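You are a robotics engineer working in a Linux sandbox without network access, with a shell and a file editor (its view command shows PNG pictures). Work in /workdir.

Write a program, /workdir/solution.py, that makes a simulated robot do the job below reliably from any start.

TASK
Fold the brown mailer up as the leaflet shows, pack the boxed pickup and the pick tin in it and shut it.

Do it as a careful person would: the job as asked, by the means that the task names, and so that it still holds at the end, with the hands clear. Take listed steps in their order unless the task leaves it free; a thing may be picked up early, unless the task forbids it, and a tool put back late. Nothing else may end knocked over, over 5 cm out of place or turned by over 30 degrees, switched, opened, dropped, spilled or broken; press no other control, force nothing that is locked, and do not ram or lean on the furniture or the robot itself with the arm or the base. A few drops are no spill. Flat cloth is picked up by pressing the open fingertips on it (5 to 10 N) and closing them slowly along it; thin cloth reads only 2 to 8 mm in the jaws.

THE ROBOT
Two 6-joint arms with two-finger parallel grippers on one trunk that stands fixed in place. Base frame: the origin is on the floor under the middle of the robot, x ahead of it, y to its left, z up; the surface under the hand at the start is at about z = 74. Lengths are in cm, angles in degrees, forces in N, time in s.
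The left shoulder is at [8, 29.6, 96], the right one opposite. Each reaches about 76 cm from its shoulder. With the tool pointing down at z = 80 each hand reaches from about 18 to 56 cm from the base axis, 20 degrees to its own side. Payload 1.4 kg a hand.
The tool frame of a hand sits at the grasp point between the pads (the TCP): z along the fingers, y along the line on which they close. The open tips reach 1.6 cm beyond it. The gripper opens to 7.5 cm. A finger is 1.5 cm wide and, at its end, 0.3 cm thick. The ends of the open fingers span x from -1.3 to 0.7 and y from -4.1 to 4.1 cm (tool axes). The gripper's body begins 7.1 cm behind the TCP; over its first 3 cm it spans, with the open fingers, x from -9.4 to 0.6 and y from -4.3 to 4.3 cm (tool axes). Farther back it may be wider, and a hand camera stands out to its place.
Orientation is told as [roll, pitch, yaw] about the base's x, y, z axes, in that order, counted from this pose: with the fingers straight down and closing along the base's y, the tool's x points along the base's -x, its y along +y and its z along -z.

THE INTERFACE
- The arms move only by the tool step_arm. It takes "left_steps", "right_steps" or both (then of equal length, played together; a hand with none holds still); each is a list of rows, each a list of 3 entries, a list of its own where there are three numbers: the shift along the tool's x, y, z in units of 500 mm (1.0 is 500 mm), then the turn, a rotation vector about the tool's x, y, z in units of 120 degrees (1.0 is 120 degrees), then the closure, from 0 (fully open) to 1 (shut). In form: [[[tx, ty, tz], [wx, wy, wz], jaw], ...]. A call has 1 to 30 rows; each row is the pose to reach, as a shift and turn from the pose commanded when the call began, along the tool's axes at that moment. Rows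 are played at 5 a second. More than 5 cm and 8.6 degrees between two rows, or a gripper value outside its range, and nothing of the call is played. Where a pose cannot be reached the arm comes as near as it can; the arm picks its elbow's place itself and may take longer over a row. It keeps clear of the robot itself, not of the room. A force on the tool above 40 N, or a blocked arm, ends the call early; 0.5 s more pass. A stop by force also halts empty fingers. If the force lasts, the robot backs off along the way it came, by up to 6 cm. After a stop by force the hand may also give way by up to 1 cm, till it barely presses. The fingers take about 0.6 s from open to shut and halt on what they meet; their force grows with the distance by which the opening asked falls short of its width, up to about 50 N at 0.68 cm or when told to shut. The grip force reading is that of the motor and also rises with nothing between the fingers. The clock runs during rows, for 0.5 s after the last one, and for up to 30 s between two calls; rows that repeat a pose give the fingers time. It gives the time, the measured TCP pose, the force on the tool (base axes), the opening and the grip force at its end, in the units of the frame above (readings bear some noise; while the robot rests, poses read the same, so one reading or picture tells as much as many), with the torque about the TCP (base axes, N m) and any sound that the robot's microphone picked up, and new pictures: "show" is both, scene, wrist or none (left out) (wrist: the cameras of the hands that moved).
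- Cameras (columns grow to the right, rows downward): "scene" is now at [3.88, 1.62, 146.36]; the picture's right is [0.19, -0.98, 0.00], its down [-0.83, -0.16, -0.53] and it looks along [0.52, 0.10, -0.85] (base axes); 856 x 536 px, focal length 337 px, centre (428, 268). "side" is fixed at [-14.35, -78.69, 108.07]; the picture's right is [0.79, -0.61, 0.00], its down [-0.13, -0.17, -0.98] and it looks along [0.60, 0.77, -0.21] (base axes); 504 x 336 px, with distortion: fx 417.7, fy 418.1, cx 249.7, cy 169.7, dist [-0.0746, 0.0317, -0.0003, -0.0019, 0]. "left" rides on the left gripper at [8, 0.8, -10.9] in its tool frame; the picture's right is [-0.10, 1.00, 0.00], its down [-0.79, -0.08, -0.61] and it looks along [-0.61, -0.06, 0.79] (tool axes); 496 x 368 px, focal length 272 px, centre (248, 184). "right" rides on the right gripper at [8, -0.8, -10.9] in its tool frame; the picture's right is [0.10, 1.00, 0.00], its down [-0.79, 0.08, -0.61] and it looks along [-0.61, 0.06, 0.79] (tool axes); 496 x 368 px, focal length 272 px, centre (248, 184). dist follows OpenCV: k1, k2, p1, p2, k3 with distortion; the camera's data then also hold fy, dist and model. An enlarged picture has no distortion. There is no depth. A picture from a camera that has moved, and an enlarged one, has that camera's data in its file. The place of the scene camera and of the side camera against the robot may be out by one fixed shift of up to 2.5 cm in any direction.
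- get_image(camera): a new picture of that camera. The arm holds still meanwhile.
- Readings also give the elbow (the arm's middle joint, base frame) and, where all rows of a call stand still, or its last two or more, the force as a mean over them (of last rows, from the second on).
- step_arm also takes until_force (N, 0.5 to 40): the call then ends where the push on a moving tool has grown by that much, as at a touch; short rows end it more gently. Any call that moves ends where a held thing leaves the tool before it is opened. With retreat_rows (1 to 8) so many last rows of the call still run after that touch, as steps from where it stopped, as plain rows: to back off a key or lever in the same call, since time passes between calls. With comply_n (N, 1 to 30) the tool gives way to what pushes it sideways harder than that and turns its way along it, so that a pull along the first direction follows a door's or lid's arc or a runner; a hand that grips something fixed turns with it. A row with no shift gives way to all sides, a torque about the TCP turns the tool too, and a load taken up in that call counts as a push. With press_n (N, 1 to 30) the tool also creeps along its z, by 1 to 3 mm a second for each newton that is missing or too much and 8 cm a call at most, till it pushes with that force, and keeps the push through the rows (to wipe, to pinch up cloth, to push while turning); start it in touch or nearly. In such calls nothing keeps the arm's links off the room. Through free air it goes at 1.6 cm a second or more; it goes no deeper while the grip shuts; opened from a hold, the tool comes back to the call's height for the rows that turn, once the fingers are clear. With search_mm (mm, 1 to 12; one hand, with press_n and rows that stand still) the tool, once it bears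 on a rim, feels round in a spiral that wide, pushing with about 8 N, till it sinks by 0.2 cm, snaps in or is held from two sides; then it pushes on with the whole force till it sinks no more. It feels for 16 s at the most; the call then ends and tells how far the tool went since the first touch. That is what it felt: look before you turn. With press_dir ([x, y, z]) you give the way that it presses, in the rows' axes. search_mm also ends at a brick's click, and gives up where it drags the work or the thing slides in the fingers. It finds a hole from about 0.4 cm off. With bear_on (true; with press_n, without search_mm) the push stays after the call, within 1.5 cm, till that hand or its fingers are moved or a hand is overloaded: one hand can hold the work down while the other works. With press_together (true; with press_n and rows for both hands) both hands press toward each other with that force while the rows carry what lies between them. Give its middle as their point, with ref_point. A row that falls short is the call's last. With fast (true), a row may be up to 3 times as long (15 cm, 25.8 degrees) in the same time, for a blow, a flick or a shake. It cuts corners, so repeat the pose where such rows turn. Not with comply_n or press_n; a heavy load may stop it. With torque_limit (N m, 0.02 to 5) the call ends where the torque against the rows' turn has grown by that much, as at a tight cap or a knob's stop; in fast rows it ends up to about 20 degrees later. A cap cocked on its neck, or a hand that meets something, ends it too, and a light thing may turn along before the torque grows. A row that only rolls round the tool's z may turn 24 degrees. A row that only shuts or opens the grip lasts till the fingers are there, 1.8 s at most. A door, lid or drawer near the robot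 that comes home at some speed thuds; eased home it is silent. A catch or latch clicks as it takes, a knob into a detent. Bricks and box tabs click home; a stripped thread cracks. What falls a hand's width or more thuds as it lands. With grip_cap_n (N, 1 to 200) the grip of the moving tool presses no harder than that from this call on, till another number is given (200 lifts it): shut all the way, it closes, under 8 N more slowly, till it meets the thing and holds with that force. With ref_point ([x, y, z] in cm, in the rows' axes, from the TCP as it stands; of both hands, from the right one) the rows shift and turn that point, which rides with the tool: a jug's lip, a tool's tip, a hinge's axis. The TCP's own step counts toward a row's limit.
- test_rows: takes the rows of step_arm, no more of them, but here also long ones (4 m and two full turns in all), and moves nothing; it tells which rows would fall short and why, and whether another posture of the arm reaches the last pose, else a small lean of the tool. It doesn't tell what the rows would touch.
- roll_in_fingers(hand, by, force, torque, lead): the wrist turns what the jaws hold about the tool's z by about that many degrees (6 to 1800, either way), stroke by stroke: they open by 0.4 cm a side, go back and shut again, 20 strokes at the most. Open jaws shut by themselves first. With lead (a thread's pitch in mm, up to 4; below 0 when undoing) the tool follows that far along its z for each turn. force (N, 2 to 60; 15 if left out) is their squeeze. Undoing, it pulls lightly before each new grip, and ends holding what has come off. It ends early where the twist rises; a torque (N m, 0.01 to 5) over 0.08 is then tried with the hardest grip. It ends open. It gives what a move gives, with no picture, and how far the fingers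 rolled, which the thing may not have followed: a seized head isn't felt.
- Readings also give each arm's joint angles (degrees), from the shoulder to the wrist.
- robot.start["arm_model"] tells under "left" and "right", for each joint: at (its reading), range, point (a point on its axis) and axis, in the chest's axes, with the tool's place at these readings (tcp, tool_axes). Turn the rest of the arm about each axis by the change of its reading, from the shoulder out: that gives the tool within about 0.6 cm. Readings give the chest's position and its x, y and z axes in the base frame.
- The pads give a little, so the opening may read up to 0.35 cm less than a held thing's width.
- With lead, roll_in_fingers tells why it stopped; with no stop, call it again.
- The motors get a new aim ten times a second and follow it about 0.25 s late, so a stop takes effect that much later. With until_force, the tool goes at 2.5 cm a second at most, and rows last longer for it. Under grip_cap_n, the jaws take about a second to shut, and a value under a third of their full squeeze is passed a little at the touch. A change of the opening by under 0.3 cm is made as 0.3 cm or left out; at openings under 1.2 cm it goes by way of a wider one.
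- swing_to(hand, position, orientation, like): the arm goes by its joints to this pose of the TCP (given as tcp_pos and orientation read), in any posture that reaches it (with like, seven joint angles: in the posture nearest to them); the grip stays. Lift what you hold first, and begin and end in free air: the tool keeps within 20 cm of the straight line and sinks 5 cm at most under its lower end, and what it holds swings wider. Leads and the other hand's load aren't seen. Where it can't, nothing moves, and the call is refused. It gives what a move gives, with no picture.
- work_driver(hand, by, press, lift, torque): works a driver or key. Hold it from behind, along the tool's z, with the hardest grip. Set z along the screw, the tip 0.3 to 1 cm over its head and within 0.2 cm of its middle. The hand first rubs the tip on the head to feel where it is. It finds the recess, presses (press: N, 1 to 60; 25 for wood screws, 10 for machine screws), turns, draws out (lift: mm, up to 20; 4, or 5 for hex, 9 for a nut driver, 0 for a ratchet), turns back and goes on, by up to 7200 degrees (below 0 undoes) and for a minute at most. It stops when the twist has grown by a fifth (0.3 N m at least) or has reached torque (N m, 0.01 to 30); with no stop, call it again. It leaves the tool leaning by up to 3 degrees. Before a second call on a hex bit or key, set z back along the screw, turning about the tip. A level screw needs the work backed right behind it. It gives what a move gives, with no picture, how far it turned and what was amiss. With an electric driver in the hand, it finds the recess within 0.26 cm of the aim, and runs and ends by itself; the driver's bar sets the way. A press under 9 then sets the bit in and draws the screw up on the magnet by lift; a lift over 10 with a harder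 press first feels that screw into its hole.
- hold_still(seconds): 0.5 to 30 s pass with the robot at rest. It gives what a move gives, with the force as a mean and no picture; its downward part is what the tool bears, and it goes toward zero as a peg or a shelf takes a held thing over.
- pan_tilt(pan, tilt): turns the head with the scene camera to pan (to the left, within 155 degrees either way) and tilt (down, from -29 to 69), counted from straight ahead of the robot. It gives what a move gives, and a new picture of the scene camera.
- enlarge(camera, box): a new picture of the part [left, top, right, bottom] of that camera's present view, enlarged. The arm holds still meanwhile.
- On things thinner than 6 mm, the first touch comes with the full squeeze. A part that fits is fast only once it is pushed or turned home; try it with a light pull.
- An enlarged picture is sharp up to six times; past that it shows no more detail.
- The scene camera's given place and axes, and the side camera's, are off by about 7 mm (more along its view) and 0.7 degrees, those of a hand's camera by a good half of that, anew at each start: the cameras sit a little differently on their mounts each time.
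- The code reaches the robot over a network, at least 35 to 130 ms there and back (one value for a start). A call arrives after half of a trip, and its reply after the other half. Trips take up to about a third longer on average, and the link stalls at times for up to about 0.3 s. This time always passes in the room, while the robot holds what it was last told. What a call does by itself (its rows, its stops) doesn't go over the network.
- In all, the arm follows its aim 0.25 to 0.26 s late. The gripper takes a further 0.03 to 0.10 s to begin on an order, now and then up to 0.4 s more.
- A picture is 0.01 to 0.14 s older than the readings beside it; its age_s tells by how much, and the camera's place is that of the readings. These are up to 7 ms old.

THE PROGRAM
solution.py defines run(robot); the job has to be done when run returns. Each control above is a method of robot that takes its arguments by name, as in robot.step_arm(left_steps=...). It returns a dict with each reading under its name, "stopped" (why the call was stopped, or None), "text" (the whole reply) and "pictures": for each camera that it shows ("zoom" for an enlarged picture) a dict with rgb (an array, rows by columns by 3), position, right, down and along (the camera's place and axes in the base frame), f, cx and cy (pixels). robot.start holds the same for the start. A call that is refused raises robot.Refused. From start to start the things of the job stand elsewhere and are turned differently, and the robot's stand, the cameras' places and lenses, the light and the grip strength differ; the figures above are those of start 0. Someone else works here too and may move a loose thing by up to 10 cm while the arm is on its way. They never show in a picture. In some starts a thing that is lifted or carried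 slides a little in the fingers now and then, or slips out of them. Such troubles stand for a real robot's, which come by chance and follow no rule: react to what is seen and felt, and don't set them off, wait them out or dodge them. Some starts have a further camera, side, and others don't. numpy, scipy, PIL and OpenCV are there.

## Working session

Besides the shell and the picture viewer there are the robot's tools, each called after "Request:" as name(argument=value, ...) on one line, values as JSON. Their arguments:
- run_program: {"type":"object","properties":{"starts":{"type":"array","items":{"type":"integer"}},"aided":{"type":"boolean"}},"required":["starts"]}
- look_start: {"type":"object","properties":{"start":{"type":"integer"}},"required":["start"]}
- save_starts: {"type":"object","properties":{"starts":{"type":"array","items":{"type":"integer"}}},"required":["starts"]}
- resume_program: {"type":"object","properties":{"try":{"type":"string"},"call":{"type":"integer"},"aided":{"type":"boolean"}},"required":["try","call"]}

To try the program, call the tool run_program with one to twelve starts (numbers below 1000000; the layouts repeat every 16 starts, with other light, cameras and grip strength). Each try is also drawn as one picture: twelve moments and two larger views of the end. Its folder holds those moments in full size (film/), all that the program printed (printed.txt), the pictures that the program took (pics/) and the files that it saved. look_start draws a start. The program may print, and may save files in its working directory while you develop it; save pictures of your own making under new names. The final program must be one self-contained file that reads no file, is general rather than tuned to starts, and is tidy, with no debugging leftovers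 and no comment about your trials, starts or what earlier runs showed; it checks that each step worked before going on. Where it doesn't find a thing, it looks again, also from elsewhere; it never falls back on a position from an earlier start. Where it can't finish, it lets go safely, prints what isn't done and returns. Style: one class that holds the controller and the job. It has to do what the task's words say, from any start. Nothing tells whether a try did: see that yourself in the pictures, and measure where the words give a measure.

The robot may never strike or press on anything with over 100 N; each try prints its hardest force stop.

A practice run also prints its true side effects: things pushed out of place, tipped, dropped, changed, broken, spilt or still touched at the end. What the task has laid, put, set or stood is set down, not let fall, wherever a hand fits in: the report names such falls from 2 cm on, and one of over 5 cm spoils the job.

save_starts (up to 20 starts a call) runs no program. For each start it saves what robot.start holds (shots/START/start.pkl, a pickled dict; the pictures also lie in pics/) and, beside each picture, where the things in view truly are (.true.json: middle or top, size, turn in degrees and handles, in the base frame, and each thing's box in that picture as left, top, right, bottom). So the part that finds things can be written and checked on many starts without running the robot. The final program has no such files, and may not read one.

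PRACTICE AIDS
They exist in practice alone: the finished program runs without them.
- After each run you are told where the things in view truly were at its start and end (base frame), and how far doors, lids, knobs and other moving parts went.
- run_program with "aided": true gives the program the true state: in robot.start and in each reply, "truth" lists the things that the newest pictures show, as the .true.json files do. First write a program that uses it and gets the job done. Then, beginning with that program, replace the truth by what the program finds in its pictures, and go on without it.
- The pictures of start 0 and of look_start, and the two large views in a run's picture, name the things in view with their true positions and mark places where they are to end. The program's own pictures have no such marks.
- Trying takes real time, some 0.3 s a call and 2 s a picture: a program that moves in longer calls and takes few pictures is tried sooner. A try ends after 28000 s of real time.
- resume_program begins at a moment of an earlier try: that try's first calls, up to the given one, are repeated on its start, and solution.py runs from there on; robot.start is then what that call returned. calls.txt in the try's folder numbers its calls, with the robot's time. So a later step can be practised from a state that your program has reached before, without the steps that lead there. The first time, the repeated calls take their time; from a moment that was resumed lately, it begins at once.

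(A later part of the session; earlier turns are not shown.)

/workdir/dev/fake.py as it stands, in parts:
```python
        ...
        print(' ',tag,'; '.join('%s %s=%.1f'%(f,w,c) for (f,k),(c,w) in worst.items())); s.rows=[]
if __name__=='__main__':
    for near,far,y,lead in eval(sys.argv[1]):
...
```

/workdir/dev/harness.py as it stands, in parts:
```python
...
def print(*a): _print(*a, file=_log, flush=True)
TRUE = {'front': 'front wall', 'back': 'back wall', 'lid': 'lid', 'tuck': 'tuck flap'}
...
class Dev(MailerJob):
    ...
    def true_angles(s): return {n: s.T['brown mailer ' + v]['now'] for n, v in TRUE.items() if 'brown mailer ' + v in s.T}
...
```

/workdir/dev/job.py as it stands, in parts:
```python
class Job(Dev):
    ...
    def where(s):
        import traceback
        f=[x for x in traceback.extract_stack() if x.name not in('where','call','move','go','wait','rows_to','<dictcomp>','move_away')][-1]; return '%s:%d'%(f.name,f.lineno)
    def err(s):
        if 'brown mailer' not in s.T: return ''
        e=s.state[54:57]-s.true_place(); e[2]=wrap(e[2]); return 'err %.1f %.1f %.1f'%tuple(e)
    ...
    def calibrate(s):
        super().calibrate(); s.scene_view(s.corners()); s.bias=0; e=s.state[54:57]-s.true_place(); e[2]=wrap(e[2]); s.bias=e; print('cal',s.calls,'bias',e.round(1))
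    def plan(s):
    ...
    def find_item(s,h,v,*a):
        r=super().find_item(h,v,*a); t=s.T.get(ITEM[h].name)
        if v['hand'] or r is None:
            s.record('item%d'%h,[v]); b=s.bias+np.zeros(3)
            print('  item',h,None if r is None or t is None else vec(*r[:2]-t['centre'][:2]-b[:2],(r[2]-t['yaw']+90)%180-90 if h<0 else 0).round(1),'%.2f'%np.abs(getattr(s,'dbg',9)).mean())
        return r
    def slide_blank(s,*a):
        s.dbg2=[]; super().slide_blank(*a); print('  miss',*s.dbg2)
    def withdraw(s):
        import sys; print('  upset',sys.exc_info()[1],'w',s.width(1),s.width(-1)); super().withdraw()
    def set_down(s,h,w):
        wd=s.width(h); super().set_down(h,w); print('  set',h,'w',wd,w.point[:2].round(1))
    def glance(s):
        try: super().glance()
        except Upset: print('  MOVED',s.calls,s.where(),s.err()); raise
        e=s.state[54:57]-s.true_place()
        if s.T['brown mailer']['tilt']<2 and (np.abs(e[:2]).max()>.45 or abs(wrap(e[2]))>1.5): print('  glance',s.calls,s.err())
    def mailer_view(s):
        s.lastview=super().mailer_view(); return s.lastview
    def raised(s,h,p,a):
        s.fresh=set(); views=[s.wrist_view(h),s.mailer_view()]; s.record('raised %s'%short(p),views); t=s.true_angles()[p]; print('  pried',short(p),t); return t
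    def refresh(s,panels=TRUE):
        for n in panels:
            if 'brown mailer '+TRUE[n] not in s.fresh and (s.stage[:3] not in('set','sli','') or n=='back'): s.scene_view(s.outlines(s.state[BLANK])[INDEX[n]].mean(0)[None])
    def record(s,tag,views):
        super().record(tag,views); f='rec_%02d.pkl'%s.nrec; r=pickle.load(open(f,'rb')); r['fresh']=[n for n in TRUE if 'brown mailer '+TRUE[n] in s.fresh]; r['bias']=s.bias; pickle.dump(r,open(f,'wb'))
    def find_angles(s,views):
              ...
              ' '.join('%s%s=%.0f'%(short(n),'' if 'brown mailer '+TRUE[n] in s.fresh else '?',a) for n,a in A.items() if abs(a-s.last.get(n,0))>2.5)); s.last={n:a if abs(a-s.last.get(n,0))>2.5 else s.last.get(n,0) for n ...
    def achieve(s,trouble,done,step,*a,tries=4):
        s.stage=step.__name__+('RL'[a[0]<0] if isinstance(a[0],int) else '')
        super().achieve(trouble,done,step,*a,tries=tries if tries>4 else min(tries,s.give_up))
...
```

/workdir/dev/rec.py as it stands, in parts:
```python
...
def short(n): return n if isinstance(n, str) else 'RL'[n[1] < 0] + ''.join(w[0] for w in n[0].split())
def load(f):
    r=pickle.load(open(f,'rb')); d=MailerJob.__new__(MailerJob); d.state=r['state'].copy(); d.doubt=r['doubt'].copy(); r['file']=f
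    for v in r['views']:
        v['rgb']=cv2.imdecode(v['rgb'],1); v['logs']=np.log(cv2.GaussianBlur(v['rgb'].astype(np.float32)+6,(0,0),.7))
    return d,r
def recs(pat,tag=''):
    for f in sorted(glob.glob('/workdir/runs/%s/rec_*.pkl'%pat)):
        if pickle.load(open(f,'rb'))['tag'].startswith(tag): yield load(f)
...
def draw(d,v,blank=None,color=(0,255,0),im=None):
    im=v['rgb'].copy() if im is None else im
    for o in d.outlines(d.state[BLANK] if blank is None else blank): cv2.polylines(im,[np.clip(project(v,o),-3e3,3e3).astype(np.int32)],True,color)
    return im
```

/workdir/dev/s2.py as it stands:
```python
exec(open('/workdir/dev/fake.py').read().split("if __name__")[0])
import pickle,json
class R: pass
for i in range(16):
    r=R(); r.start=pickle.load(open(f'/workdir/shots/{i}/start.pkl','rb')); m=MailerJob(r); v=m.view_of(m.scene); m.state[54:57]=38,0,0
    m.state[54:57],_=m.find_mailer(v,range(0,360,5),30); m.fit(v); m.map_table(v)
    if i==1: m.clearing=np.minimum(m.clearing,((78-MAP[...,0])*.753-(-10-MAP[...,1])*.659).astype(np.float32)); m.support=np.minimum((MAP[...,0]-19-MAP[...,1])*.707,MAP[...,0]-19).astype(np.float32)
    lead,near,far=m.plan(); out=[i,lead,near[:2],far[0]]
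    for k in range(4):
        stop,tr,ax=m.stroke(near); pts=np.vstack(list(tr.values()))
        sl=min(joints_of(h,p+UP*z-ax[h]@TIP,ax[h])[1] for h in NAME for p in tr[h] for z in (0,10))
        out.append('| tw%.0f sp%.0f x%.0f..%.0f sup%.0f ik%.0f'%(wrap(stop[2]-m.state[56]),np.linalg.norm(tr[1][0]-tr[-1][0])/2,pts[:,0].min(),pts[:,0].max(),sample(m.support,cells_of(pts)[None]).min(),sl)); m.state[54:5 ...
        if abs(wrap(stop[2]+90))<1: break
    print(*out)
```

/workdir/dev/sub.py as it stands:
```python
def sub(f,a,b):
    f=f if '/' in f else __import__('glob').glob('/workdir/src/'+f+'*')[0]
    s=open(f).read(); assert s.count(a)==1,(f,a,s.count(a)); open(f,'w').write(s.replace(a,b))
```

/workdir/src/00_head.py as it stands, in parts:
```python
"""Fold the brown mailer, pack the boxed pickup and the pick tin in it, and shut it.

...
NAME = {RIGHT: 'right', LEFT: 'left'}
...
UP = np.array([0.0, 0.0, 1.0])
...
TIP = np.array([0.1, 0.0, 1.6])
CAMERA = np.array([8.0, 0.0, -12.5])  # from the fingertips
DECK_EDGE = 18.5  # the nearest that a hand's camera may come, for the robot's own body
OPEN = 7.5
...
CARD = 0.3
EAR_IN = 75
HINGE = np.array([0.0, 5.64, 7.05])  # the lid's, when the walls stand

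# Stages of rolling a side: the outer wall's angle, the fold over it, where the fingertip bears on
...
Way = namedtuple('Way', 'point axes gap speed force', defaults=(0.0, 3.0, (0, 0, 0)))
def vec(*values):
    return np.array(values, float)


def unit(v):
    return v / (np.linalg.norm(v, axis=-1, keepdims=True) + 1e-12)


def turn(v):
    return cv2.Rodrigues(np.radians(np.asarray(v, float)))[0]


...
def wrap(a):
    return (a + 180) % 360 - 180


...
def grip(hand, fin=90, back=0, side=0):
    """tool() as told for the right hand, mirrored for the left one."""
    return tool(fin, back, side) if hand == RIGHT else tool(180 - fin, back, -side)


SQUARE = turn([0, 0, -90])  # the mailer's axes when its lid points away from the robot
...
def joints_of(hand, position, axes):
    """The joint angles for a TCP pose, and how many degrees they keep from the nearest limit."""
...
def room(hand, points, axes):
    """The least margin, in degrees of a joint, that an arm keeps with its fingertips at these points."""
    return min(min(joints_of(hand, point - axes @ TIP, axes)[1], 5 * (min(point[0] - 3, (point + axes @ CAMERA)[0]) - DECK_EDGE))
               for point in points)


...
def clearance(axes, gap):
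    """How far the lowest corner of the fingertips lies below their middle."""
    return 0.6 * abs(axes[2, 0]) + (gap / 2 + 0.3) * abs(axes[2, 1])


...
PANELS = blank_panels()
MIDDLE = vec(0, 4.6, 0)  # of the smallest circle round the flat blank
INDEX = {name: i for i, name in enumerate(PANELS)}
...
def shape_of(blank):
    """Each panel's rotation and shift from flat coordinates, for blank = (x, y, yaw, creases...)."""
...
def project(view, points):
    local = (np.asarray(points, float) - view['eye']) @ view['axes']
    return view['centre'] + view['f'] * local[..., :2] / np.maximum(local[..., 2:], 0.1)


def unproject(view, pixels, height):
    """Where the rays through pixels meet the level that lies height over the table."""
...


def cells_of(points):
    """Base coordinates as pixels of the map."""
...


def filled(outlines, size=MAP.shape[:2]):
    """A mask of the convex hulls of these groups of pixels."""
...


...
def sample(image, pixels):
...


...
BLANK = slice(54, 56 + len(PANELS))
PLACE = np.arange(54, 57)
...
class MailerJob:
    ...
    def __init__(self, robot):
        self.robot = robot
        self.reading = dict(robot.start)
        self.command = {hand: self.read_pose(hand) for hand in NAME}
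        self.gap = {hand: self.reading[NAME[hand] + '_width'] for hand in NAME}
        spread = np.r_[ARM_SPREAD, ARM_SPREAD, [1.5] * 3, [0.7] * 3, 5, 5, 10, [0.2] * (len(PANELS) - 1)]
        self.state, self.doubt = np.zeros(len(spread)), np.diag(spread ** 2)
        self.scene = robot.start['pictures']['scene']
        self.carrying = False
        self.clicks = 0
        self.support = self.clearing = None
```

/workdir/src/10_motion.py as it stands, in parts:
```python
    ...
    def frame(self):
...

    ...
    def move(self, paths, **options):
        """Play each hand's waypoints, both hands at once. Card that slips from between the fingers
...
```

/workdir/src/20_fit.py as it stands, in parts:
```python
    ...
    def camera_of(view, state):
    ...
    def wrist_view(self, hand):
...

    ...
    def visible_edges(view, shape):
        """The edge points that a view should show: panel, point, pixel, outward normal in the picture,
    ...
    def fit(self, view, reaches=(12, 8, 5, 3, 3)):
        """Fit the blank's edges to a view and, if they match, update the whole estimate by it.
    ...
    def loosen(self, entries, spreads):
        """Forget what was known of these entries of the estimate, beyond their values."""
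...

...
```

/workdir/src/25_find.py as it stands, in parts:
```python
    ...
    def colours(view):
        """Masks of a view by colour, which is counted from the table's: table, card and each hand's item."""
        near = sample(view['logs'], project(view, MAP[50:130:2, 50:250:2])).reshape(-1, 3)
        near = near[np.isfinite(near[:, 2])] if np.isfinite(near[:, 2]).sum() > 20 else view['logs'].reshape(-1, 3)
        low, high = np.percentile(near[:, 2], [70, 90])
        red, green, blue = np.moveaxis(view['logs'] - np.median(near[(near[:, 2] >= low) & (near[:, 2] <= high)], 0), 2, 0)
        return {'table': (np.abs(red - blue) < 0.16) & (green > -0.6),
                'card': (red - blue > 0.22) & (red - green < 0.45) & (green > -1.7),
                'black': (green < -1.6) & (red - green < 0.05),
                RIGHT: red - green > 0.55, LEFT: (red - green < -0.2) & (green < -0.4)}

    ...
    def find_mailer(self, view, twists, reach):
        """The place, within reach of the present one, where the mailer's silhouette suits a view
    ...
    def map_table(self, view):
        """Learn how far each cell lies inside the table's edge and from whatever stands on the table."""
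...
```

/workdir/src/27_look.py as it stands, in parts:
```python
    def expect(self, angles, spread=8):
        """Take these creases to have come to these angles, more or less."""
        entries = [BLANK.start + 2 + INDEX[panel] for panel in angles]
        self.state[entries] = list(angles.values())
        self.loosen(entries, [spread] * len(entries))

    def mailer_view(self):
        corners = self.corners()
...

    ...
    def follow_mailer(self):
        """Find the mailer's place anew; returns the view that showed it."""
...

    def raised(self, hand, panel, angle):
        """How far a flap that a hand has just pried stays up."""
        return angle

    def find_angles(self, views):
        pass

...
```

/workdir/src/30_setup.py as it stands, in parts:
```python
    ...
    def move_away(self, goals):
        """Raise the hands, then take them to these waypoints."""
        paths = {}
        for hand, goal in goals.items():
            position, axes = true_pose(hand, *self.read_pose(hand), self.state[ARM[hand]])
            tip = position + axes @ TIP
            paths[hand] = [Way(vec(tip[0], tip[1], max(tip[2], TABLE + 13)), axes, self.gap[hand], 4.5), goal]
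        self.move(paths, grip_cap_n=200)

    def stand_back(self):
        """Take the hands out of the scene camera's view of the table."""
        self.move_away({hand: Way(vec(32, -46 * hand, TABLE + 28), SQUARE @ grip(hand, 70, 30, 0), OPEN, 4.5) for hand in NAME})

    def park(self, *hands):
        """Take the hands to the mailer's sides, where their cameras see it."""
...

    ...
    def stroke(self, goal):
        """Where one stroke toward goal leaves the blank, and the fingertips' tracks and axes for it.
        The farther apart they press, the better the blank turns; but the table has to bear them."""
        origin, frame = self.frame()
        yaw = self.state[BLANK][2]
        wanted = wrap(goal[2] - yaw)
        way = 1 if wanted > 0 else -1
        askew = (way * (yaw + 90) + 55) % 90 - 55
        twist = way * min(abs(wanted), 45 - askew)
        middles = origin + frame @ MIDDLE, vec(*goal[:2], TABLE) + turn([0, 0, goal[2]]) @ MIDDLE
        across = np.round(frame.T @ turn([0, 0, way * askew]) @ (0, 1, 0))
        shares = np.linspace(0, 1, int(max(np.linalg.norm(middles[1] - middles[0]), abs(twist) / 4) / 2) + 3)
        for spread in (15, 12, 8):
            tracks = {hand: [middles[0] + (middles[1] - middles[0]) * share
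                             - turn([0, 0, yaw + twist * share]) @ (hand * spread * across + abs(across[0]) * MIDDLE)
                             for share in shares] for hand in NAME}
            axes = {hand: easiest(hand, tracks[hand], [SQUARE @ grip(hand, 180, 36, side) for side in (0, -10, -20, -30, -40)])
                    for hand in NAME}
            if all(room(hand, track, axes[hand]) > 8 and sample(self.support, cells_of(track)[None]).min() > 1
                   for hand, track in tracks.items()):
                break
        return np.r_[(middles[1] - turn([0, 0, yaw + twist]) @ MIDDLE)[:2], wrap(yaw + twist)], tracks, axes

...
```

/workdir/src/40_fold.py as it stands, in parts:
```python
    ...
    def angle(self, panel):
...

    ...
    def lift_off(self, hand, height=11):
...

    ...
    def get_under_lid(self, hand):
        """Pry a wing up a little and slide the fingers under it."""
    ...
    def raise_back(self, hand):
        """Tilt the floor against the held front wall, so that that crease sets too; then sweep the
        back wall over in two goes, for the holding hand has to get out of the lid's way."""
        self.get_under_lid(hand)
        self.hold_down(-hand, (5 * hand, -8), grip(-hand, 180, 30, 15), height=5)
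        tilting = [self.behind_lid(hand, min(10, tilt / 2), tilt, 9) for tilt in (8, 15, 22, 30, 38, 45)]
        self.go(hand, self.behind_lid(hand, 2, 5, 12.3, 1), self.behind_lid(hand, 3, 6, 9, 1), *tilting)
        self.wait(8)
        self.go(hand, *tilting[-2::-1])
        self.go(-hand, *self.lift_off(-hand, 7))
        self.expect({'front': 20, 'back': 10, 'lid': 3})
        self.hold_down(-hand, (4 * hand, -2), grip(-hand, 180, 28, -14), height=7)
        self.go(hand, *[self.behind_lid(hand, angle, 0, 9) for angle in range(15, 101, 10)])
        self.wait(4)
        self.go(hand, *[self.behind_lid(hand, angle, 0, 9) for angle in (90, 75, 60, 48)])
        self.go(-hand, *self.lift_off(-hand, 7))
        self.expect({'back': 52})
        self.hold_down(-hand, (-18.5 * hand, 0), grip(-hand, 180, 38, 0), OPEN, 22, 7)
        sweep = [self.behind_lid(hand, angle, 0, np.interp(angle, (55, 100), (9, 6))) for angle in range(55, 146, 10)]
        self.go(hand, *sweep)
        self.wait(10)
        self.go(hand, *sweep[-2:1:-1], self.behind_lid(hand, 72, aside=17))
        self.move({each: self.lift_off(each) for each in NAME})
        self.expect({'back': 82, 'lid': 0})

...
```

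View /tmp/a.png

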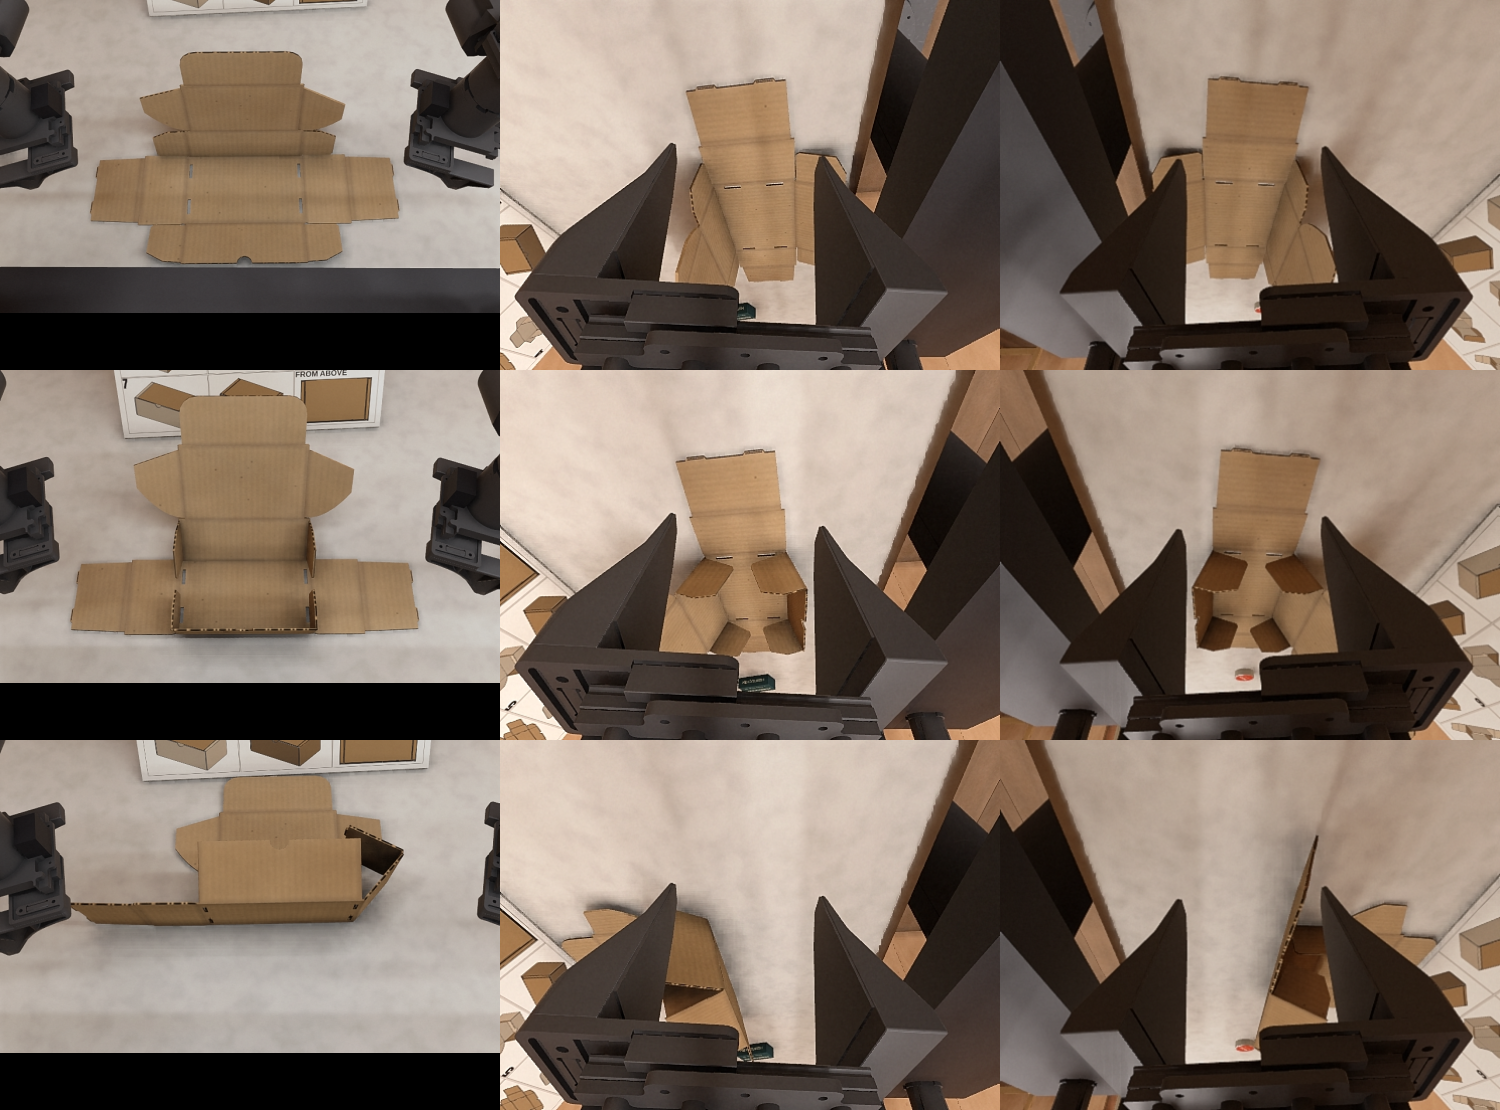

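```bash
cd /workdir; python3 - <<'E'
exec(open('dev/sub.py').read())
sub('25',"'card': (red - blue > 0.22) & (red - green < 0.45) & (green > -1.7),","'card': (red - blue > np.interp(green, (-2.4, -1.4, -0.7), (1.2, 0.55, 0.22))) & (red - green < 0.3 + 0.3 * (red - blue)),")
sub('25',"RIGHT: red - green > 0.55,","RIGHT: red - green > 0.35 + 0.35 * np.maximum(red - blue, 0.4),")
s=open('src/27_look.py').read()
s=s[:s.index("    def find_angles(")]+'''    def study(self, view):
        """Add to a view what likeness() needs: at half size, the area that each pixel counts for the
        card (or against it, where the table shows); and the picture's slopes."""
        colours = self.colours(view)
        pixels = np.stack(np.mgrid[1:view['rgb'].shape[0]:2, 1:view['rgb'].shape[1]:2][::-1], -1)
        cells = cells_of(unproject(view, pixels, 0))
        plain = np.nan_to_num(np.minimum(sample(self.support, cells), sample(self.clearing, cells))) > 0
        area = (2 * np.linalg.norm(self.frame()[0] - view['eye']) / view['f']) ** 2
        view['card'] = area * (1.0 * (colours['card'][1::2, 1::2] & plain) - colours['table'][1::2, 1::2])
        slopes = [cv2.Sobel(view['logs'][..., c], cv2.CV_32F, 1 - along, along) / 8 for c in (0, 2) for along in (0, 1)]
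        known = cv2.blur((colours['card'] | colours['table']).astype(np.float32), (9, 9)) > 0.6
        view['slopes'] = np.where(known[..., None], np.stack(slopes, -1), np.nan).astype(np.float32)
        return view

    def likeness(self, views, blank):
        """How well a shape of the mailer explains the views, by its silhouette and its edges."""
        total, shape, outlines = 0.0, shape_of(blank), self.outlines(blank)
        offsets = np.arange(-3, 3.1)
        for view in views:
            total += K[0] * view['card'][filled([project(view, points) / 2 for points in outlines], view['card'].shape)].sum()
            _, _, pixels, normals, _ = self.visible_edges(view, shape)
            if len(pixels):
                slopes = sample(view['slopes'], pixels[:, None] + offsets[:, None] * normals[:, None]).reshape(len(pixels), -1, 2, 2)
                across = np.linalg.norm((slopes * normals[:, None, None]).sum(3), axis=2)
                total += K[1] * np.nansum((np.minimum(across / K[2], 1) * (1 - (offsets / 5) ** 2)).max(1) - K[3])
        return total

    def find_angles(self, views):
        """Try angles for each crease that may have changed, and places for the whole, and keep the likeliest."""
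        blank, expected = self.state[BLANK].copy(), self.state[BLANK].copy()
        loose = [i for i in range(3, len(blank)) if self.doubt[BLANK, BLANK][i, i] > 9]

        def improve(entries, options):
            trials = np.tile(blank, (len(options) + 1, 1))
            trials[1:, entries] = options
            blank[:] = max(trials, key=lambda trial: self.likeness(views, trial) - K[4] * np.sqrt(np.abs(trial - expected)[3:] + 4).sum())

        for side in NAME:
            entries = [2 + INDEX[part, side] for part in ('outer', 'top', 'inner')]
            if entries[0] in loose:
                improve(entries, [(outer, fold / 3, fold * 2 / 3) for outer in range(0, 91, 15) for fold in range(0, 160, 20)])
        for i in loose:
            improve([i], np.arange(-6, 115, 6)[:, None])
        for step in (3, 1.5):
            for i in (0, 1, 2, *loose):
                improve([i], blank[i] + vec(-2, -1, 1, 2)[:, None] * step * (0.1, 0.1, 0.3, 1)[min(i, 3)])
        self.state[BLANK] = blank
        self.loosen(BLANK.start + np.array(loose, int), [3] * len(loose))

    def look(self):
        """Park the hands and measure the mailer's place and all its creases."""
        self.park()
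        view = self.mailer_view()
        self.state[PLACE], _ = self.find_mailer(view, range(-30, 31, 3), 14)
        self.loosen(PLACE, (0.7, 0.7, 2))
        views = [view, *(self.wrist_view(hand) for hand in NAME)]
        self.find_angles([self.study(view) for view in views])
        self.shares = [self.fit(view) for view in views]
'''
open('src/27_look.py','w').write(s)
sub('00',"EAR_IN = 75\n","EAR_IN = 75\nK = [1, 0.6, 0.06, 0.4, 1.0]\n")
E
cat > dev/a1.py <<'E'
exec(open('/workdir/dev/rec.py').read())
from multiprocessing import Pool
def maps(run):
    for d,r in recs(run,'survey'):
        v=r['views'][0]; v['eye'],v['axes']=d.camera_of(v,d.state); d.reading={NAME[h]+'_elbow':vec(10,-45*h,122) for h in NAME}; d.read_pose=lambda h:(vec(32,-46*h,104),SQUARE@grip(h,70,30)); d.map_table(v); return d.support,d.clearing
def one(f):
    d,r=load(f); d.support,d.clearing=M[f.split('/')[-2]]; t0=time.time(); V=r['views']
    ent=[56+INDEX[n] for n in ('back','front','lid')]; d.loosen(ent,[8]*3)
    d.find_angles([d.study(v) for v in V]); pre=d.state.copy(); sh=[d.fit(v) for v in V]; m=r['T']['brown mailer']
    e=d.state[54:57]-vec(*m['centre'][:2],m['yaw'])-r['bias']; e[2]=wrap(e[2])
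    txt=' '.join('%s%s %.0f>%.0f>%.0f/%.0f'%(short(n),'' if n in r['fresh'] else '?',r['state'][56+INDEX[n]],pre[56+INDEX[n]],d.state[56+INDEX[n]],a) for n,a in r['angles'].items() if abs(d.state[56+INDEX[n]]-a)>LIM)
    return '%s/%s %s %.0fs %s %s %s'%(f.split('/')[-2].replace('start',''),f[-6:-4],r['tag'][5:],time.time()-t0,e,vec(*sh),txt),[draw(d,v) for v in V]
LIM=3
if __name__=='__main__':
    F=[r['file'] for d,r in recs(sys.argv[1],'look') if r['tag'][5:8] not in('set','sli','') and r['T']['brown mailer']['tilt']<5 and (len(sys.argv)<3 or any(k in r['tag'] for k in sys.argv[2].split(',')))]
    M={run:maps(run) for run in {f.split('/')[-2] for f in F}}
    R=Pool(2).map(one,F)
    for t,_ in R: print(t)
    pickle.dump([i for _,i in R],open('/tmp/ims.pkl','wb'))
E
export OMP_NUM_THREADS=1; time python3 dev/a1.py '068*'
```

```text
068_1/14 raise_backL 3s [0.1 0.1 0.2] [0.7 0.4 0.5] back? 82>82>80/50 Lw 0>0>0/14
068_1/16 raise_frontL 3s [0.2 0.2 0. ] [0.8 0.6 0.6] 
068_1/17 fold_earsL 4s [0.1 0.1 0. ] [0.7 0.5 0.7] Lbe 88>92>90/86
068_1/18 fold_earsR 4s [0.2 0.1 0. ] [0.7 0.6 0.6] 
068_13/09 raise_backR 3s [ 0.  -0.2 -0.7] [0.8 0.4 0.4] back? 82>84>81/53 Rw -0>-0>-0/13
068_13/11 raise_frontR 3s [ 0.1 -0.1 -0. ] [0.8 0.5 0.5] 
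068_13/12 fold_earsR 4s [ 0.1 -0.2 -0. ] [0.6 0.7 0.5] 
068_13/13 fold_earsL 4s [ 0.1 -0.1 -0. ] [0.8 0.6 0.6] 
068_13/16 fold_sideR 3s [ 0.1 -0.2 -0.2] [0.8 0.4 0.4] 
068_5/09 raise_backL 3s [-0.   0.2 -0.8] [0.6 0.5 0.4] front? 19>27>23/18 back? 82>85>81/52 Lw 0>0>0/13
068_5/10 raise_frontL 3s [ 0.   0.1 -0.7] [0.7 0.6 0.6] 
068_5/11 fold_earsL 4s [ 0.   0.1 -0.6] [0.7 0.4 0.6] 
068_5/12 fold_earsR 4s [ 0.   0.1 -0.6] [0.8 0.6 0.5] 
real	0m23.376s
user	0m42.813s
sys	0m0.294s
```

```bash
cd /workdir; python3 - <<'E'
exec(open('dev/sub.py').read())
sub('00','''    return min(min(joints_of(hand, point - axes @ TIP, axes)[1], 5 * (min(point[0] - 3, (point + axes @ CAMERA)[0]) - DECK_EDGE))
               for point in points)''','''    behind = min(-5, (axes @ CAMERA)[0], (axes @ WRIST)[0] - 2)
    return min(min(joints_of(hand, point - axes @ TIP, axes)[1], 5 * (point[0] + behind - DECK_EDGE)) for point in points)''')
sub('00','''DECK_EDGE =''','''WRIST = np.array([-4.3, 0.0, -19.0])
DECK_EDGE =''')
sub('00',"        self.support = self.room = None".replace('room','clearing'),"        self.support = self.clearing = None\n        self.unsure = set()")
s=open('src/30_setup.py').read()
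a=s.index("        askew = "); b=s.index("        middles =")
s=s[:a]+'''        askew = (way * (yaw + 90) + 62) % 90 - 62
        twist = way * min(abs(wanted), 52 - askew)
'''+s[b:]
a=s.index("        for spread in (15"); 
s=s[:a]+'''        for spread in (15, 13, 11, 8):
            tracks = {hand: [self.on_card(hand, middles[0] + (middles[1] - middles[0]) * share - turn([0, 0, yaw + twist * share])
                                          @ (hand * spread * across + abs(across[0]) * MIDDLE)) for share in shares] for hand in NAME}
            if all(room(hand, [way.point], way.axes) > 8 and sample(self.support, cells_of([[way.point]])) > 1
                   for hand, track in tracks.items() for way in track):
                break
        return np.r_[(middles[1] - turn([0, 0, yaw + twist]) @ MIDDLE)[:2], wrap(yaw + twist)], tracks

    @staticmethod
    def on_card(hand, spot):
        """A waypoint with the shut fingers pressed on flat card, leaning clear of the other hand."""
        axes = SQUARE @ grip(hand, 180, 36, np.interp(spot[0], (32, 54), (0, -25)))
        return Way(spot + UP * (CARD + clearance(axes, 0) - 0.25), axes, 0, 2, -7 * UP)

    def slide_blank(self, goal):
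        """One stroke toward goal = (x, y, yaw), with a fingertip of each hand pressed on the card."""
        stop, tracks = self.stroke(goal)
        self.move({hand: [track[0]._replace(point=track[0].point + UP * height, speed=speed, force=-force * UP)
                          for height, speed, force in ((10, 4.5, 0), (1.5, 3, 0), (0, 0.7, 0), (0, 0.7, 7))] for hand, track in tracks.items()})
        self.glance()
        paths = {hand: [after._replace(force=after.force + 4 * unit(after.point - before.point)) for before, after in zip(track, track[1:])]
                 for hand, track in tracks.items()}
        self.state[PLACE] = stop
        for _ in range(4):
            self.move(paths)
            self.follow_mailer()
            miss = np.r_[(stop - self.state[PLACE])[:2], wrap(stop[2] - self.state[PLACE][2])]
            self.dbg2.append(miss.round(1))
            if (np.abs(miss) < (0.6, 0.6, 1.5)).all() or abs(miss[2]) > 15 or abs(wrap(stop[2] - goal[2])) > 1:
                break
            for hand, (*_, end) in paths.items():
                more = vec(*miss[:2], 0) + np.cross(UP * np.radians(miss[2]), end.point - self.frame()[0])
                paths[hand] = [end._replace(point=end.point + np.clip(more, -2, 2), speed=1)]
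        self.move({hand: self.lift_off(hand, 10) for hand in NAME})
'''
s=s.replace("tries=7","tries=10").replace('''        self.move(paths, grip_cap_n=200)
''','''        try:
            self.move(paths, grip_cap_n=200)
        except Upset:
            self.move({hand: [goal] for hand, goal in goals.items()})
''')
s=s.replace("way = 1 if wanted","sense = 1 if wanted").replace("(way * (yaw","(sense * (yaw").replace("twist = way *","twist = sense *").replace("way * askew","sense * askew")
open('src/30_setup.py','w').write(s)
sub('27','''        self.loosen(entries, [spread] * len(entries))
''','''        self.loosen(entries, [spread] * len(entries))
        self.unsure |= set(angles)
''')
sub('27','''        return angle
''','''        self.expect({panel: angle})
        self.find_angles([self.wrist_view(hand), self.mailer_view()], [panel])
        return self.angle(panel)
''')
sub('27','''    def find_angles(self, views):
        """Try angles for each crease that may have changed, and places for the whole, and keep the likeliest."""
''','''    def find_angles(self, views, panels):
        """Try angles for these panels, and places for the whole; keep the likeliest and fit them closely."""
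        views = [self.study(view) for view in views]
''')
sub('27',"[i for i in range(3, len(blank)) if self.doubt[BLANK, BLANK][i, i] > 9]","sorted(2 + INDEX[panel] for panel in panels)")
sub('27','''[3] * len(loose))
''','''[3] * len(loose))
        self.shares = [self.fit(view) for view in views]
''')
sub('27','''        views = [view, *(self.wrist_view(hand) for hand in NAME)]
        self.find_angles([self.study(view) for view in views])
        self.shares = [self.fit(view) for view in views]
''','''        if self.angle('back') > 5:
            self.unsure |= {'front', 'back', 'lid'}
        self.find_angles([view, *(self.wrist_view(hand) for hand in NAME)], self.unsure)
        self.unsure = set()
''')
sub('70','''            except Upset:
                self.withdraw()
''','''            except Upset:
                self.withdraw()
                self.unsure = set(PANELS) - {'floor'} if self.angle('back') > 5 else self.unsure
''')
sub('40',"        self.get_under_lid(hand)\n","        self.get_under_lid(hand)\n        self.expect({'back': 6})\n")
s=open('dev/job.py').read()
a=s.index("    def raised("); b=s.index("    def refresh(")
s=s[:a]+'''    def raised(s,h,p,a):
        s.fresh=set(); r=super().raised(h,p,a); print('  pried',short(p),'%.0f/%.0f'%(r,s.true_angles()[p])); return r
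'''+s[b:]
s=s.replace(" and (s.stage[:3] not in('set','sli','') or n=='back')"," and n not in('front','back')")
a=s.index("    def find_angles("); b=s.index("    def achieve(")
s=s[:a]+'''    def find_angles(s,views,panels):
        s.refresh(panels); s.panels=set(panels); s.record(('look ' if len(views)>2 else 'raised ')+s.stage,views); super().find_angles(views,panels)
    def look(s):
        s.fresh=set(); super().look(); A=s.true_angles(); m=s.T['brown mailer']; e=s.err(); out=[]
        for n,a in A.items():
            b=s.angle(n); fresh='brown mailer '+TRUE[n] in s.fresh; off=fresh and abs(a-b)>3.5
            if off or abs(b-s.last.get(n,0))>3.5: out.append('%s=%.0f%s'%(short(n),b,'/%.0f!'%a if off else '')); s.last={**s.last,n:b}
        if s.stage[:3]!='set': print('%s %d'%(s.stage,s.calls),'(%.1f %.1f %.0f)'%(*m['centre'][:2],m['yaw']),e if max(abs(float(x))*w for x,w in zip(e.split()[1:],(1,1,.3)))>.35 else '','' if min(s.shares)>.3 else 'fit %s'%vec(*s.shares).round(1),'TILT' if m['tilt']>3 else '',*out)
'''+s[b:]
s=s.replace("r['bias']=s.bias;","r['bias']=s.bias; r['panels']=getattr(s,'panels',());")
s=s.replace("; print('cal',s.calls,'bias',e.round(1))","").replace("; print('  set',h,'w',wd,w.point[:2].round(1))","")
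s=s.replace("print('  miss',*s.dbg2)","s.dbg2[-1].__abs__().max()>3 and print('  miss',s.dbg2[-1])")
s=s.replace("            print('  item',h,","            if r is None or t is None or np.abs(r[:2]-t['centre'][:2]-b[:2]).max()>.6: print('  item',h,")
open('dev/job.py','w').write(s)
E
sed -i 's/stop,tr,ax=m.stroke(near); pts=np.vstack(list(tr.values()))/stop,W=m.stroke(near); tr={h:[w.point for w in W[h]] for h in W}; pts=np.vstack(list(tr.values()))/; s/sl=min(joints_of.*/sl=min(joints_of(h,w.point+UP*z-w.axes@TIP,w.axes)[1] for h in NAME for w in W[h] for z in (0,10))/' dev/s2.py; python3 dev/s2.py | sed -n '2p;4,6p;8p;16p'; dev/mk full
```

```text
1 -1 [32.5 -8. ] 38.0 | tw36 sp13 x30..50 sup2 ik40 | tw90 sp15 x25..49 sup3 ik26 | tw38 sp13 x25..41 sup6 ik20
3 1 [32.5  0. ] 38.0 | tw88 sp15 x25..49 sup7 ik24 | tw38 sp13 x25..41 sup8 ik26
4 1 [32.5  0. ] 38.0 | tw78 sp8 x29..43 sup8 ik4 | tw38 sp13 x25..41 sup6 ik26
5 -1 [38.  0.] 38.0 | tw21 sp15 x38..54 sup9 ik42
7 -1 [32.5 12. ] 38.0 | tw3 sp8 x24..32 sup8 ik18
15 1 [32.5  0. ] 38.0 | tw-62 sp15 x25..49 sup6 ik24 | tw-38 sp13 x25..41 sup6 ik26
```

Request:
run_program(starts=[13,4,12], aided=true)

```text
start 13: the program ran to its end; ended at 518 s after 260 calls; force stops 1, the hardest at 49 N; side effects: none; picture: runs/069_start13/film.png
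truly, at the start (base frame, cm): brown mailer middle [35.2, -3.3, 74.1], turned -79.0 degrees; boxed pickup middle [46.8, 24.4, 75.3], turned -12.0 degrees; brown mailer inside top [35.6, -3.2, 74.3], turned -79.0 degrees; pick tin middle [36.5, -35.6, 74.8], turned 139.0 degrees; brown mailer left outer wall middle [32.9, 9.3, 74.1], turned to -0.0 degrees (shut 90.0, open 0.0); brown mailer left wall top middle [32.2, 13.0, 74.1], turned to 0.0 degrees (shut 90.0, open 0.0); brown mailer left front ear middle [24.3, 6.4, 74.1], turned to -0.0 degrees (shut 90.0, open 0.0); brown mailer left inner wall middle [31.5, 16.6, 74.1], turned to 0.0 degrees (shut 90.0, open 0.0); brown mailer left back ear middle [41.9, 9.6, 74.1], turned to 0.0 degrees (shut 90.0, open 0.0); brown mailer front wall middle [26.3, -5.0, 74.1], turned to 0.0 degrees (shut 90.0, open 0.0); brown mailer back wall middle [44.2, -1.6, 74.1], turned to -0.0 degrees (shut 90.0, open 0.0); brown mailer right wall top middle [38.3, -19.6, 74.1], turned to 0.0 degrees (shut 90.0, open 0.0); brown mailer right inner wall middle [38.9, -23.3, 74.1], turned to 0.0 degrees (shut 90.0, open 0.0); brown mailer right front ear middle [28.5, -16.3, 74.1], turned to -0.0 degrees (shut 90.0, open 0.0); brown mailer right outer wall middle [37.6, -15.9, 74.1], turned to -0.0 degrees (shut 90.0, open 0.0); brown mailer left lid wing middle [51.0, 10.6, 74.1], turned to 0.0 degrees (shut 90.0, open 0.0)
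truly, at the end (base frame, cm): brown mailer middle [38.6, -3.7, 79.8], turned -78.0 degrees; boxed pickup middle [41.4, 42.5, 75.3], turned 20.0 degrees; brown mailer inside top [38.8, -3.7, 79.4], turned -78.0 degrees; pick tin middle [41.5, -40.0, 74.8], turned 129.0 degrees; brown mailer left inner wall middle [34.7, 16.2, 79.8], turned to 1.1 degrees (shut 90.0, open 0.0); brown mailer left wall top middle [35.3, 12.5, 79.8], turned to 1.0 degrees (shut 90.0, open 0.0); brown mailer left outer wall middle [36.0, 8.8, 79.8], turned to 0.3 degrees (shut 90.0, open 0.0); brown mailer left front ear middle [40.1, 5.8, 83.9], turned to 90.1 degrees (shut 90.0, open 0.0); brown mailer right front ear middle [43.8, -11.9, 83.9], turned to 87.5 degrees (shut 90.0, open 0.0); brown mailer right outer wall middle [43.5, -14.5, 80.0], turned to 49.5 degrees (shut 90.0, open 0.0); brown mailer right wall top middle [46.9, -16.1, 80.2], turned to 37.7 degrees (shut 90.0, open 0.0); brown mailer left back ear middle [40.4, 6.1, 76.7], turned to 84.4 degrees (shut 90.0, open 0.0); brown mailer front wall middle [41.4, -3.1, 86.3], turned to 78.9 degrees (shut 90.0, open 0.0); brown mailer right inner wall middle [47.9, -12.7, 80.3], turned to 70.2 degrees (shut 90.0, open 0.0); brown mailer right back ear middle [44.2, -12.0, 76.7], turned to 83.7 degrees (shut 90.0, open 0.0); brown mailer left lid wing middle [48.9, 9.4, 74.3], turned to 0.9 degrees (shut 90.0, open 0.0)
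truly, parts that move: brown mailer left outer wall turns from 90 (shut) to 0 (open) degrees: -0 at the start, -0 to 3 on the way, 0.3 at the end; brown mailer left wall top turns from 90 (shut) to 0 (open) degrees: 0 at the start, -0.4 to 1.1 on the way, 1 at the end; brown mailer left front ear turns from 90 (shut) to 0 (open) degrees: -0 at the start, -0 to 154.1 on the way, 90.1 at the end; brown mailer left inner wall turns from 90 (shut) to 0 (open) degrees: 0 at the start, 0 to 1.1 on the way, 1.1 at the end; brown mailer left back ear turns from 90 (shut) to 0 (open) degrees: 0 at the start, -6.9 to 144.6 on the way, 84.4 at the end; brown mailer front wall turns from 90 (shut) to 0 (open) degrees: 0 at the start, 0 to 132.1 on the way, 78.9 at the end; brown mailer back wall turns from 90 (shut) to 0 (open) degrees: -0 at the start, -0.1 to 93.4 on the way, 85.6 at the end; brown mailer right wall top turns from 90 (shut) to 0 (open) degrees: 0 at the start, 0 to 70.9 on the way, 37.7 at the end

start 4: the program ran to its end; ended at 179 s after 142 calls; force stops 1, the hardest at 50 N; side effects: none; picture: runs/069_start4/film.png
truly, at the start (base frame, cm): brown mailer middle [35.8, -19.8, 74.1], turned 153.0 degrees; boxed pickup middle [36.8, 29.0, 75.3], turned 112.0 degrees; brown mailer inside top [35.7, -20.1, 74.3], turned 153.0 degrees; pick tin middle [49.5, -46.8, 74.8], turned -29.0 degrees; brown mailer tuck flap middle [23.9, -43.5, 74.1], turned to -0.0 degrees (shut 90.0, open 0.0); brown mailer lid middle [27.7, -35.9, 74.1], turned to -0.0 degrees (shut 90.0, open 0.0); brown mailer right lid wing middle [18.1, -31.0, 74.1], turned to 0.0 degrees (shut 90.0, open 0.0); brown mailer left lid wing middle [37.4, -40.7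, 74.1], turned to 0.0 degrees (shut 90.0, open 0.0); brown mailer back wall middle [31.8, -27.9, 74.1], turned to -0.0 degrees (shut 90.0, open 0.0); brown mailer right back ear middle [21.5, -22.6, 74.1], turned to -0.0 degrees (shut 90.0, open 0.0); brown mailer left back ear middle [42.1, -32.9, 74.1], turned to 0.0 degrees (shut 90.0, open 0.0)
truly, at the end (base frame, cm): brown mailer middle [41.1, 4.4, 74.2], turned 164.0 degrees; boxed pickup middle [43.4, 42.7, 75.3], turned -160.0 degrees; brown mailer inside top [41.0, 4.0, 74.3], turned 164.0 degrees; pick tin middle [49.5, -46.8, 74.8], turned -29.0 degrees; brown mailer tuck flap middle [33.5, -21.1, 74.2], turned to 0.0 degrees (shut 90.0, open 0.0); brown mailer right front ear middle [32.6, 16.3, 74.2], turned to 0.0 degrees (shut 90.0, open 0.0); brown mailer lid middle [36.0, -12.9, 74.1], turned to 0.0 degrees (shut 90.0, open 0.0); brown mailer left lid wing middle [46.3, -15.9, 74.2], turned to 0.1 degrees (shut 90.0, open 0.0); brown mailer front wall middle [43.7, 13.1, 74.2], turned to -0.0 degrees (shut 90.0, open 0.0); brown mailer right lid wing middle [25.6, -9.8, 74.2], turned to 0.1 degrees (shut 90.0, open 0.0); brown mailer right outer wall middle [28.8, 8.0, 74.2], turned to 0.0 degrees (shut 90.0, open 0.0); brown mailer right wall top middle [25.2, 9.1, 74.2], turned to -0.0 degrees (shut 90.0, open 0.0); brown mailer right inner wall middle [21.6, 10.2, 74.2], turned to 0.0 degrees (shut 90.0, open 0.0); brown mailer back wall middle [38.5, -4.3, 74.2], turned to -0.0 degrees (shut 90.0, open 0.0); brown mailer left back ear middle [49.6, -7.5, 74.2], turned to 0.1 degrees (shut 90.0, open 0.0); brown mailer right back ear middle [27.5, -0.9, 74.2], turned to 0.2 degrees (shut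 90.0, open 0.0)
truly, parts that move: brown mailer tuck flap turns from 90 (shut) to 0 (open) degrees: -0 at the start, -0 to -0 on the way, 0 at the end; brown mailer lid turns from 90 (shut) to 0 (open) degrees: -0 at the start, -0 to -0 on the way, 0 at the end; brown mailer right lid wing turns from 90 (shut) to 0 (open) degrees: 0 at the start, 0 to 0.1 on the way, 0.1 at the end; brown mailer left lid wing turns from 90 (shut) to 0 (open) degrees: 0 at the start, 0 to 0.1 on the way, 0.1 at the end; brown mailer back wall turns from 90 (shut) to 0 (open) degrees: -0 at the start, -0 to -0 on the way, -0 at the end; brown mailer right back ear turns from 90 (shut) to 0 (open) degrees: -0 at the start, -0 to 0.2 on the way, 0.2 at the end; brown mailer left back ear turns from 90 (shut) to 0 (open) degrees: 0 at the start, 0 to 0.1 on the way, 0.1 at the end; brown mailer left outer wall turns from 90 (shut) to 0 (open) degrees: -0 at the start, -0 to -0 on the way, 0 at the end

start 12: the program ran to its end; ended at 262 s after 149 calls; force stops 4, the hardest at 59 N; side effects: none; picture: runs/069_start12/film.png
truly, at the start (base frame, cm): brown mailer middle [28.5, 4.7, 74.1], turned -85.0 degrees; boxed pickup middle [36.3, 35.6, 75.3], turned -163.0 degrees; brown mailer inside top [28.9, 4.7, 74.3], turned -85.0 degrees; pick tin middle [29.1, -40.1, 74.8], turned -50.0 degrees; brown mailer left back ear middle [36.5, 16.9, 74.1], turned to 0.0 degrees (shut 90.0, open 0.0); brown mailer left outer wall middle [27.5, 17.5, 74.1], turned to -0.0 degrees (shut 90.0, open 0.0); brown mailer left wall top middle [27.1, 21.2, 74.1], turned to 0.0 degrees (shut 90.0, open 0.0); brown mailer left lid wing middle [45.6, 16.9, 74.1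], turned to 0.0 degrees (shut 90.0, open 0.0); brown mailer left inner wall middle [26.8, 24.9, 74.1], turned to 0.0 degrees (shut 90.0, open 0.0); brown mailer back wall middle [37.6, 5.5, 74.1], turned to -0.0 degrees (shut 90.0, open 0.0); brown mailer lid middle [46.5, 6.2, 74.1], turned to -0.0 degrees (shut 90.0, open 0.0); brown mailer left front ear middle [18.6, 15.4, 74.1], turned to -0.0 degrees (shut 90.0, open 0.0); brown mailer right outer wall middle [29.6, -8.1, 74.1], turned to -0.0 degrees (shut 90.0, open 0.0); brown mailer right wall top middle [29.9, -11.8, 74.1], turned to 0.0 degrees (shut 90.0, open 0.0); brown mailer right front ear middle [20.5, -7.5, 74.1], turned to -0.0 degrees (shut 90.0, open 0.0); brown mailer right inner wall middle [30.2, -15.5, 74.1], turned to 0.0 degrees (shut 90.0, open 0.0)
truly, at the end (base frame, cm): brown mailer middle [30.5, 1.3, 74.2], turned -85.0 degrees; boxed pickup middle [42.1, 42.5, 75.3], turned -160.0 degrees; brown mailer inside top [30.9, 1.3, 74.3], turned -85.0 degrees; pick tin middle [29.1, -40.1, 74.8], turned -50.0 degrees; brown mailer left lid wing middle [36.8, 12.6, 86.4], turned to -1.2 degrees (shut 90.0, open 0.0); brown mailer right lid wing middle [37.9, -8.9, 86.5], turned to 13.6 degrees (shut 90.0, open 0.0); brown mailer left inner wall middle [28.9, 21.5, 74.2], turned to 0.4 degrees (shut 90.0, open 0.0); brown mailer left back ear middle [35.7, 13.2, 77.4], turned to -1.1 degrees (shut 90.0, open 0.0); brown mailer right inner wall middle [32.2, -19.0, 74.2], turned to -0.0 degrees (shut 90.0, open 0.0); brown mailer tuck flap middle [38.5, 1.9, 95.0], turned to -1.2 degrees (shut 90.0, open 0.0); brown mailer left wall top middle [29.2, 17.8, 74.2], turned to 1.0 degrees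 (shut 90.0, open 0.0); brown mailer right wall top middle [31.9, -15.3, 74.2], turned to 0.5 degrees (shut 90.0, open 0.0); brown mailer left outer wall middle [29.5, 14.0, 74.1], turned to -0.0 degrees (shut 90.0, open 0.0); brown mailer right back ear middle [37.6, -9.7, 77.4], turned to -1.1 degrees (shut 90.0, open 0.0); brown mailer lid middle [37.7, 1.9, 86.4], turned to 3.6 degrees (shut 90.0, open 0.0); brown mailer right outer wall middle [31.6, -11.5, 74.1], turned to 0.0 degrees (shut 90.0, open 0.0)
truly, parts that move: brown mailer left back ear turns from 90 (shut) to 0 (open) degrees: 0 at the start, -11.2 to 0 on the way, -1.1 at the end; brown mailer left outer wall turns from 90 (shut) to 0 (open) degrees: -0 at the start, -0.1 to 3.4 on the way, -0 at the end; brown mailer left wall top turns from 90 (shut) to 0 (open) degrees: 0 at the start, -0.6 to 1.1 on the way, 1 at the end; brown mailer left lid wing turns from 90 (shut) to 0 (open) degrees: 0 at the start, -1.2 to 0 on the way, -1.2 at the end; brown mailer left inner wall turns from 90 (shut) to 0 (open) degrees: 0 at the start, 0 to 0.6 on the way, 0.4 at the end; brown mailer back wall turns from 90 (shut) to 0 (open) degrees: -0 at the start, -0.2 to 93.2 on the way, 52 at the end; brown mailer lid turns from 90 (shut) to 0 (open) degrees: -0 at the start, -0 to 16.6 on the way, 3.6 at the end; brown mailer left front ear turns from 90 (shut) to 0 (open) degrees: -0 at the start, -0 to 0.7 on the way, 0.7 at the end
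```

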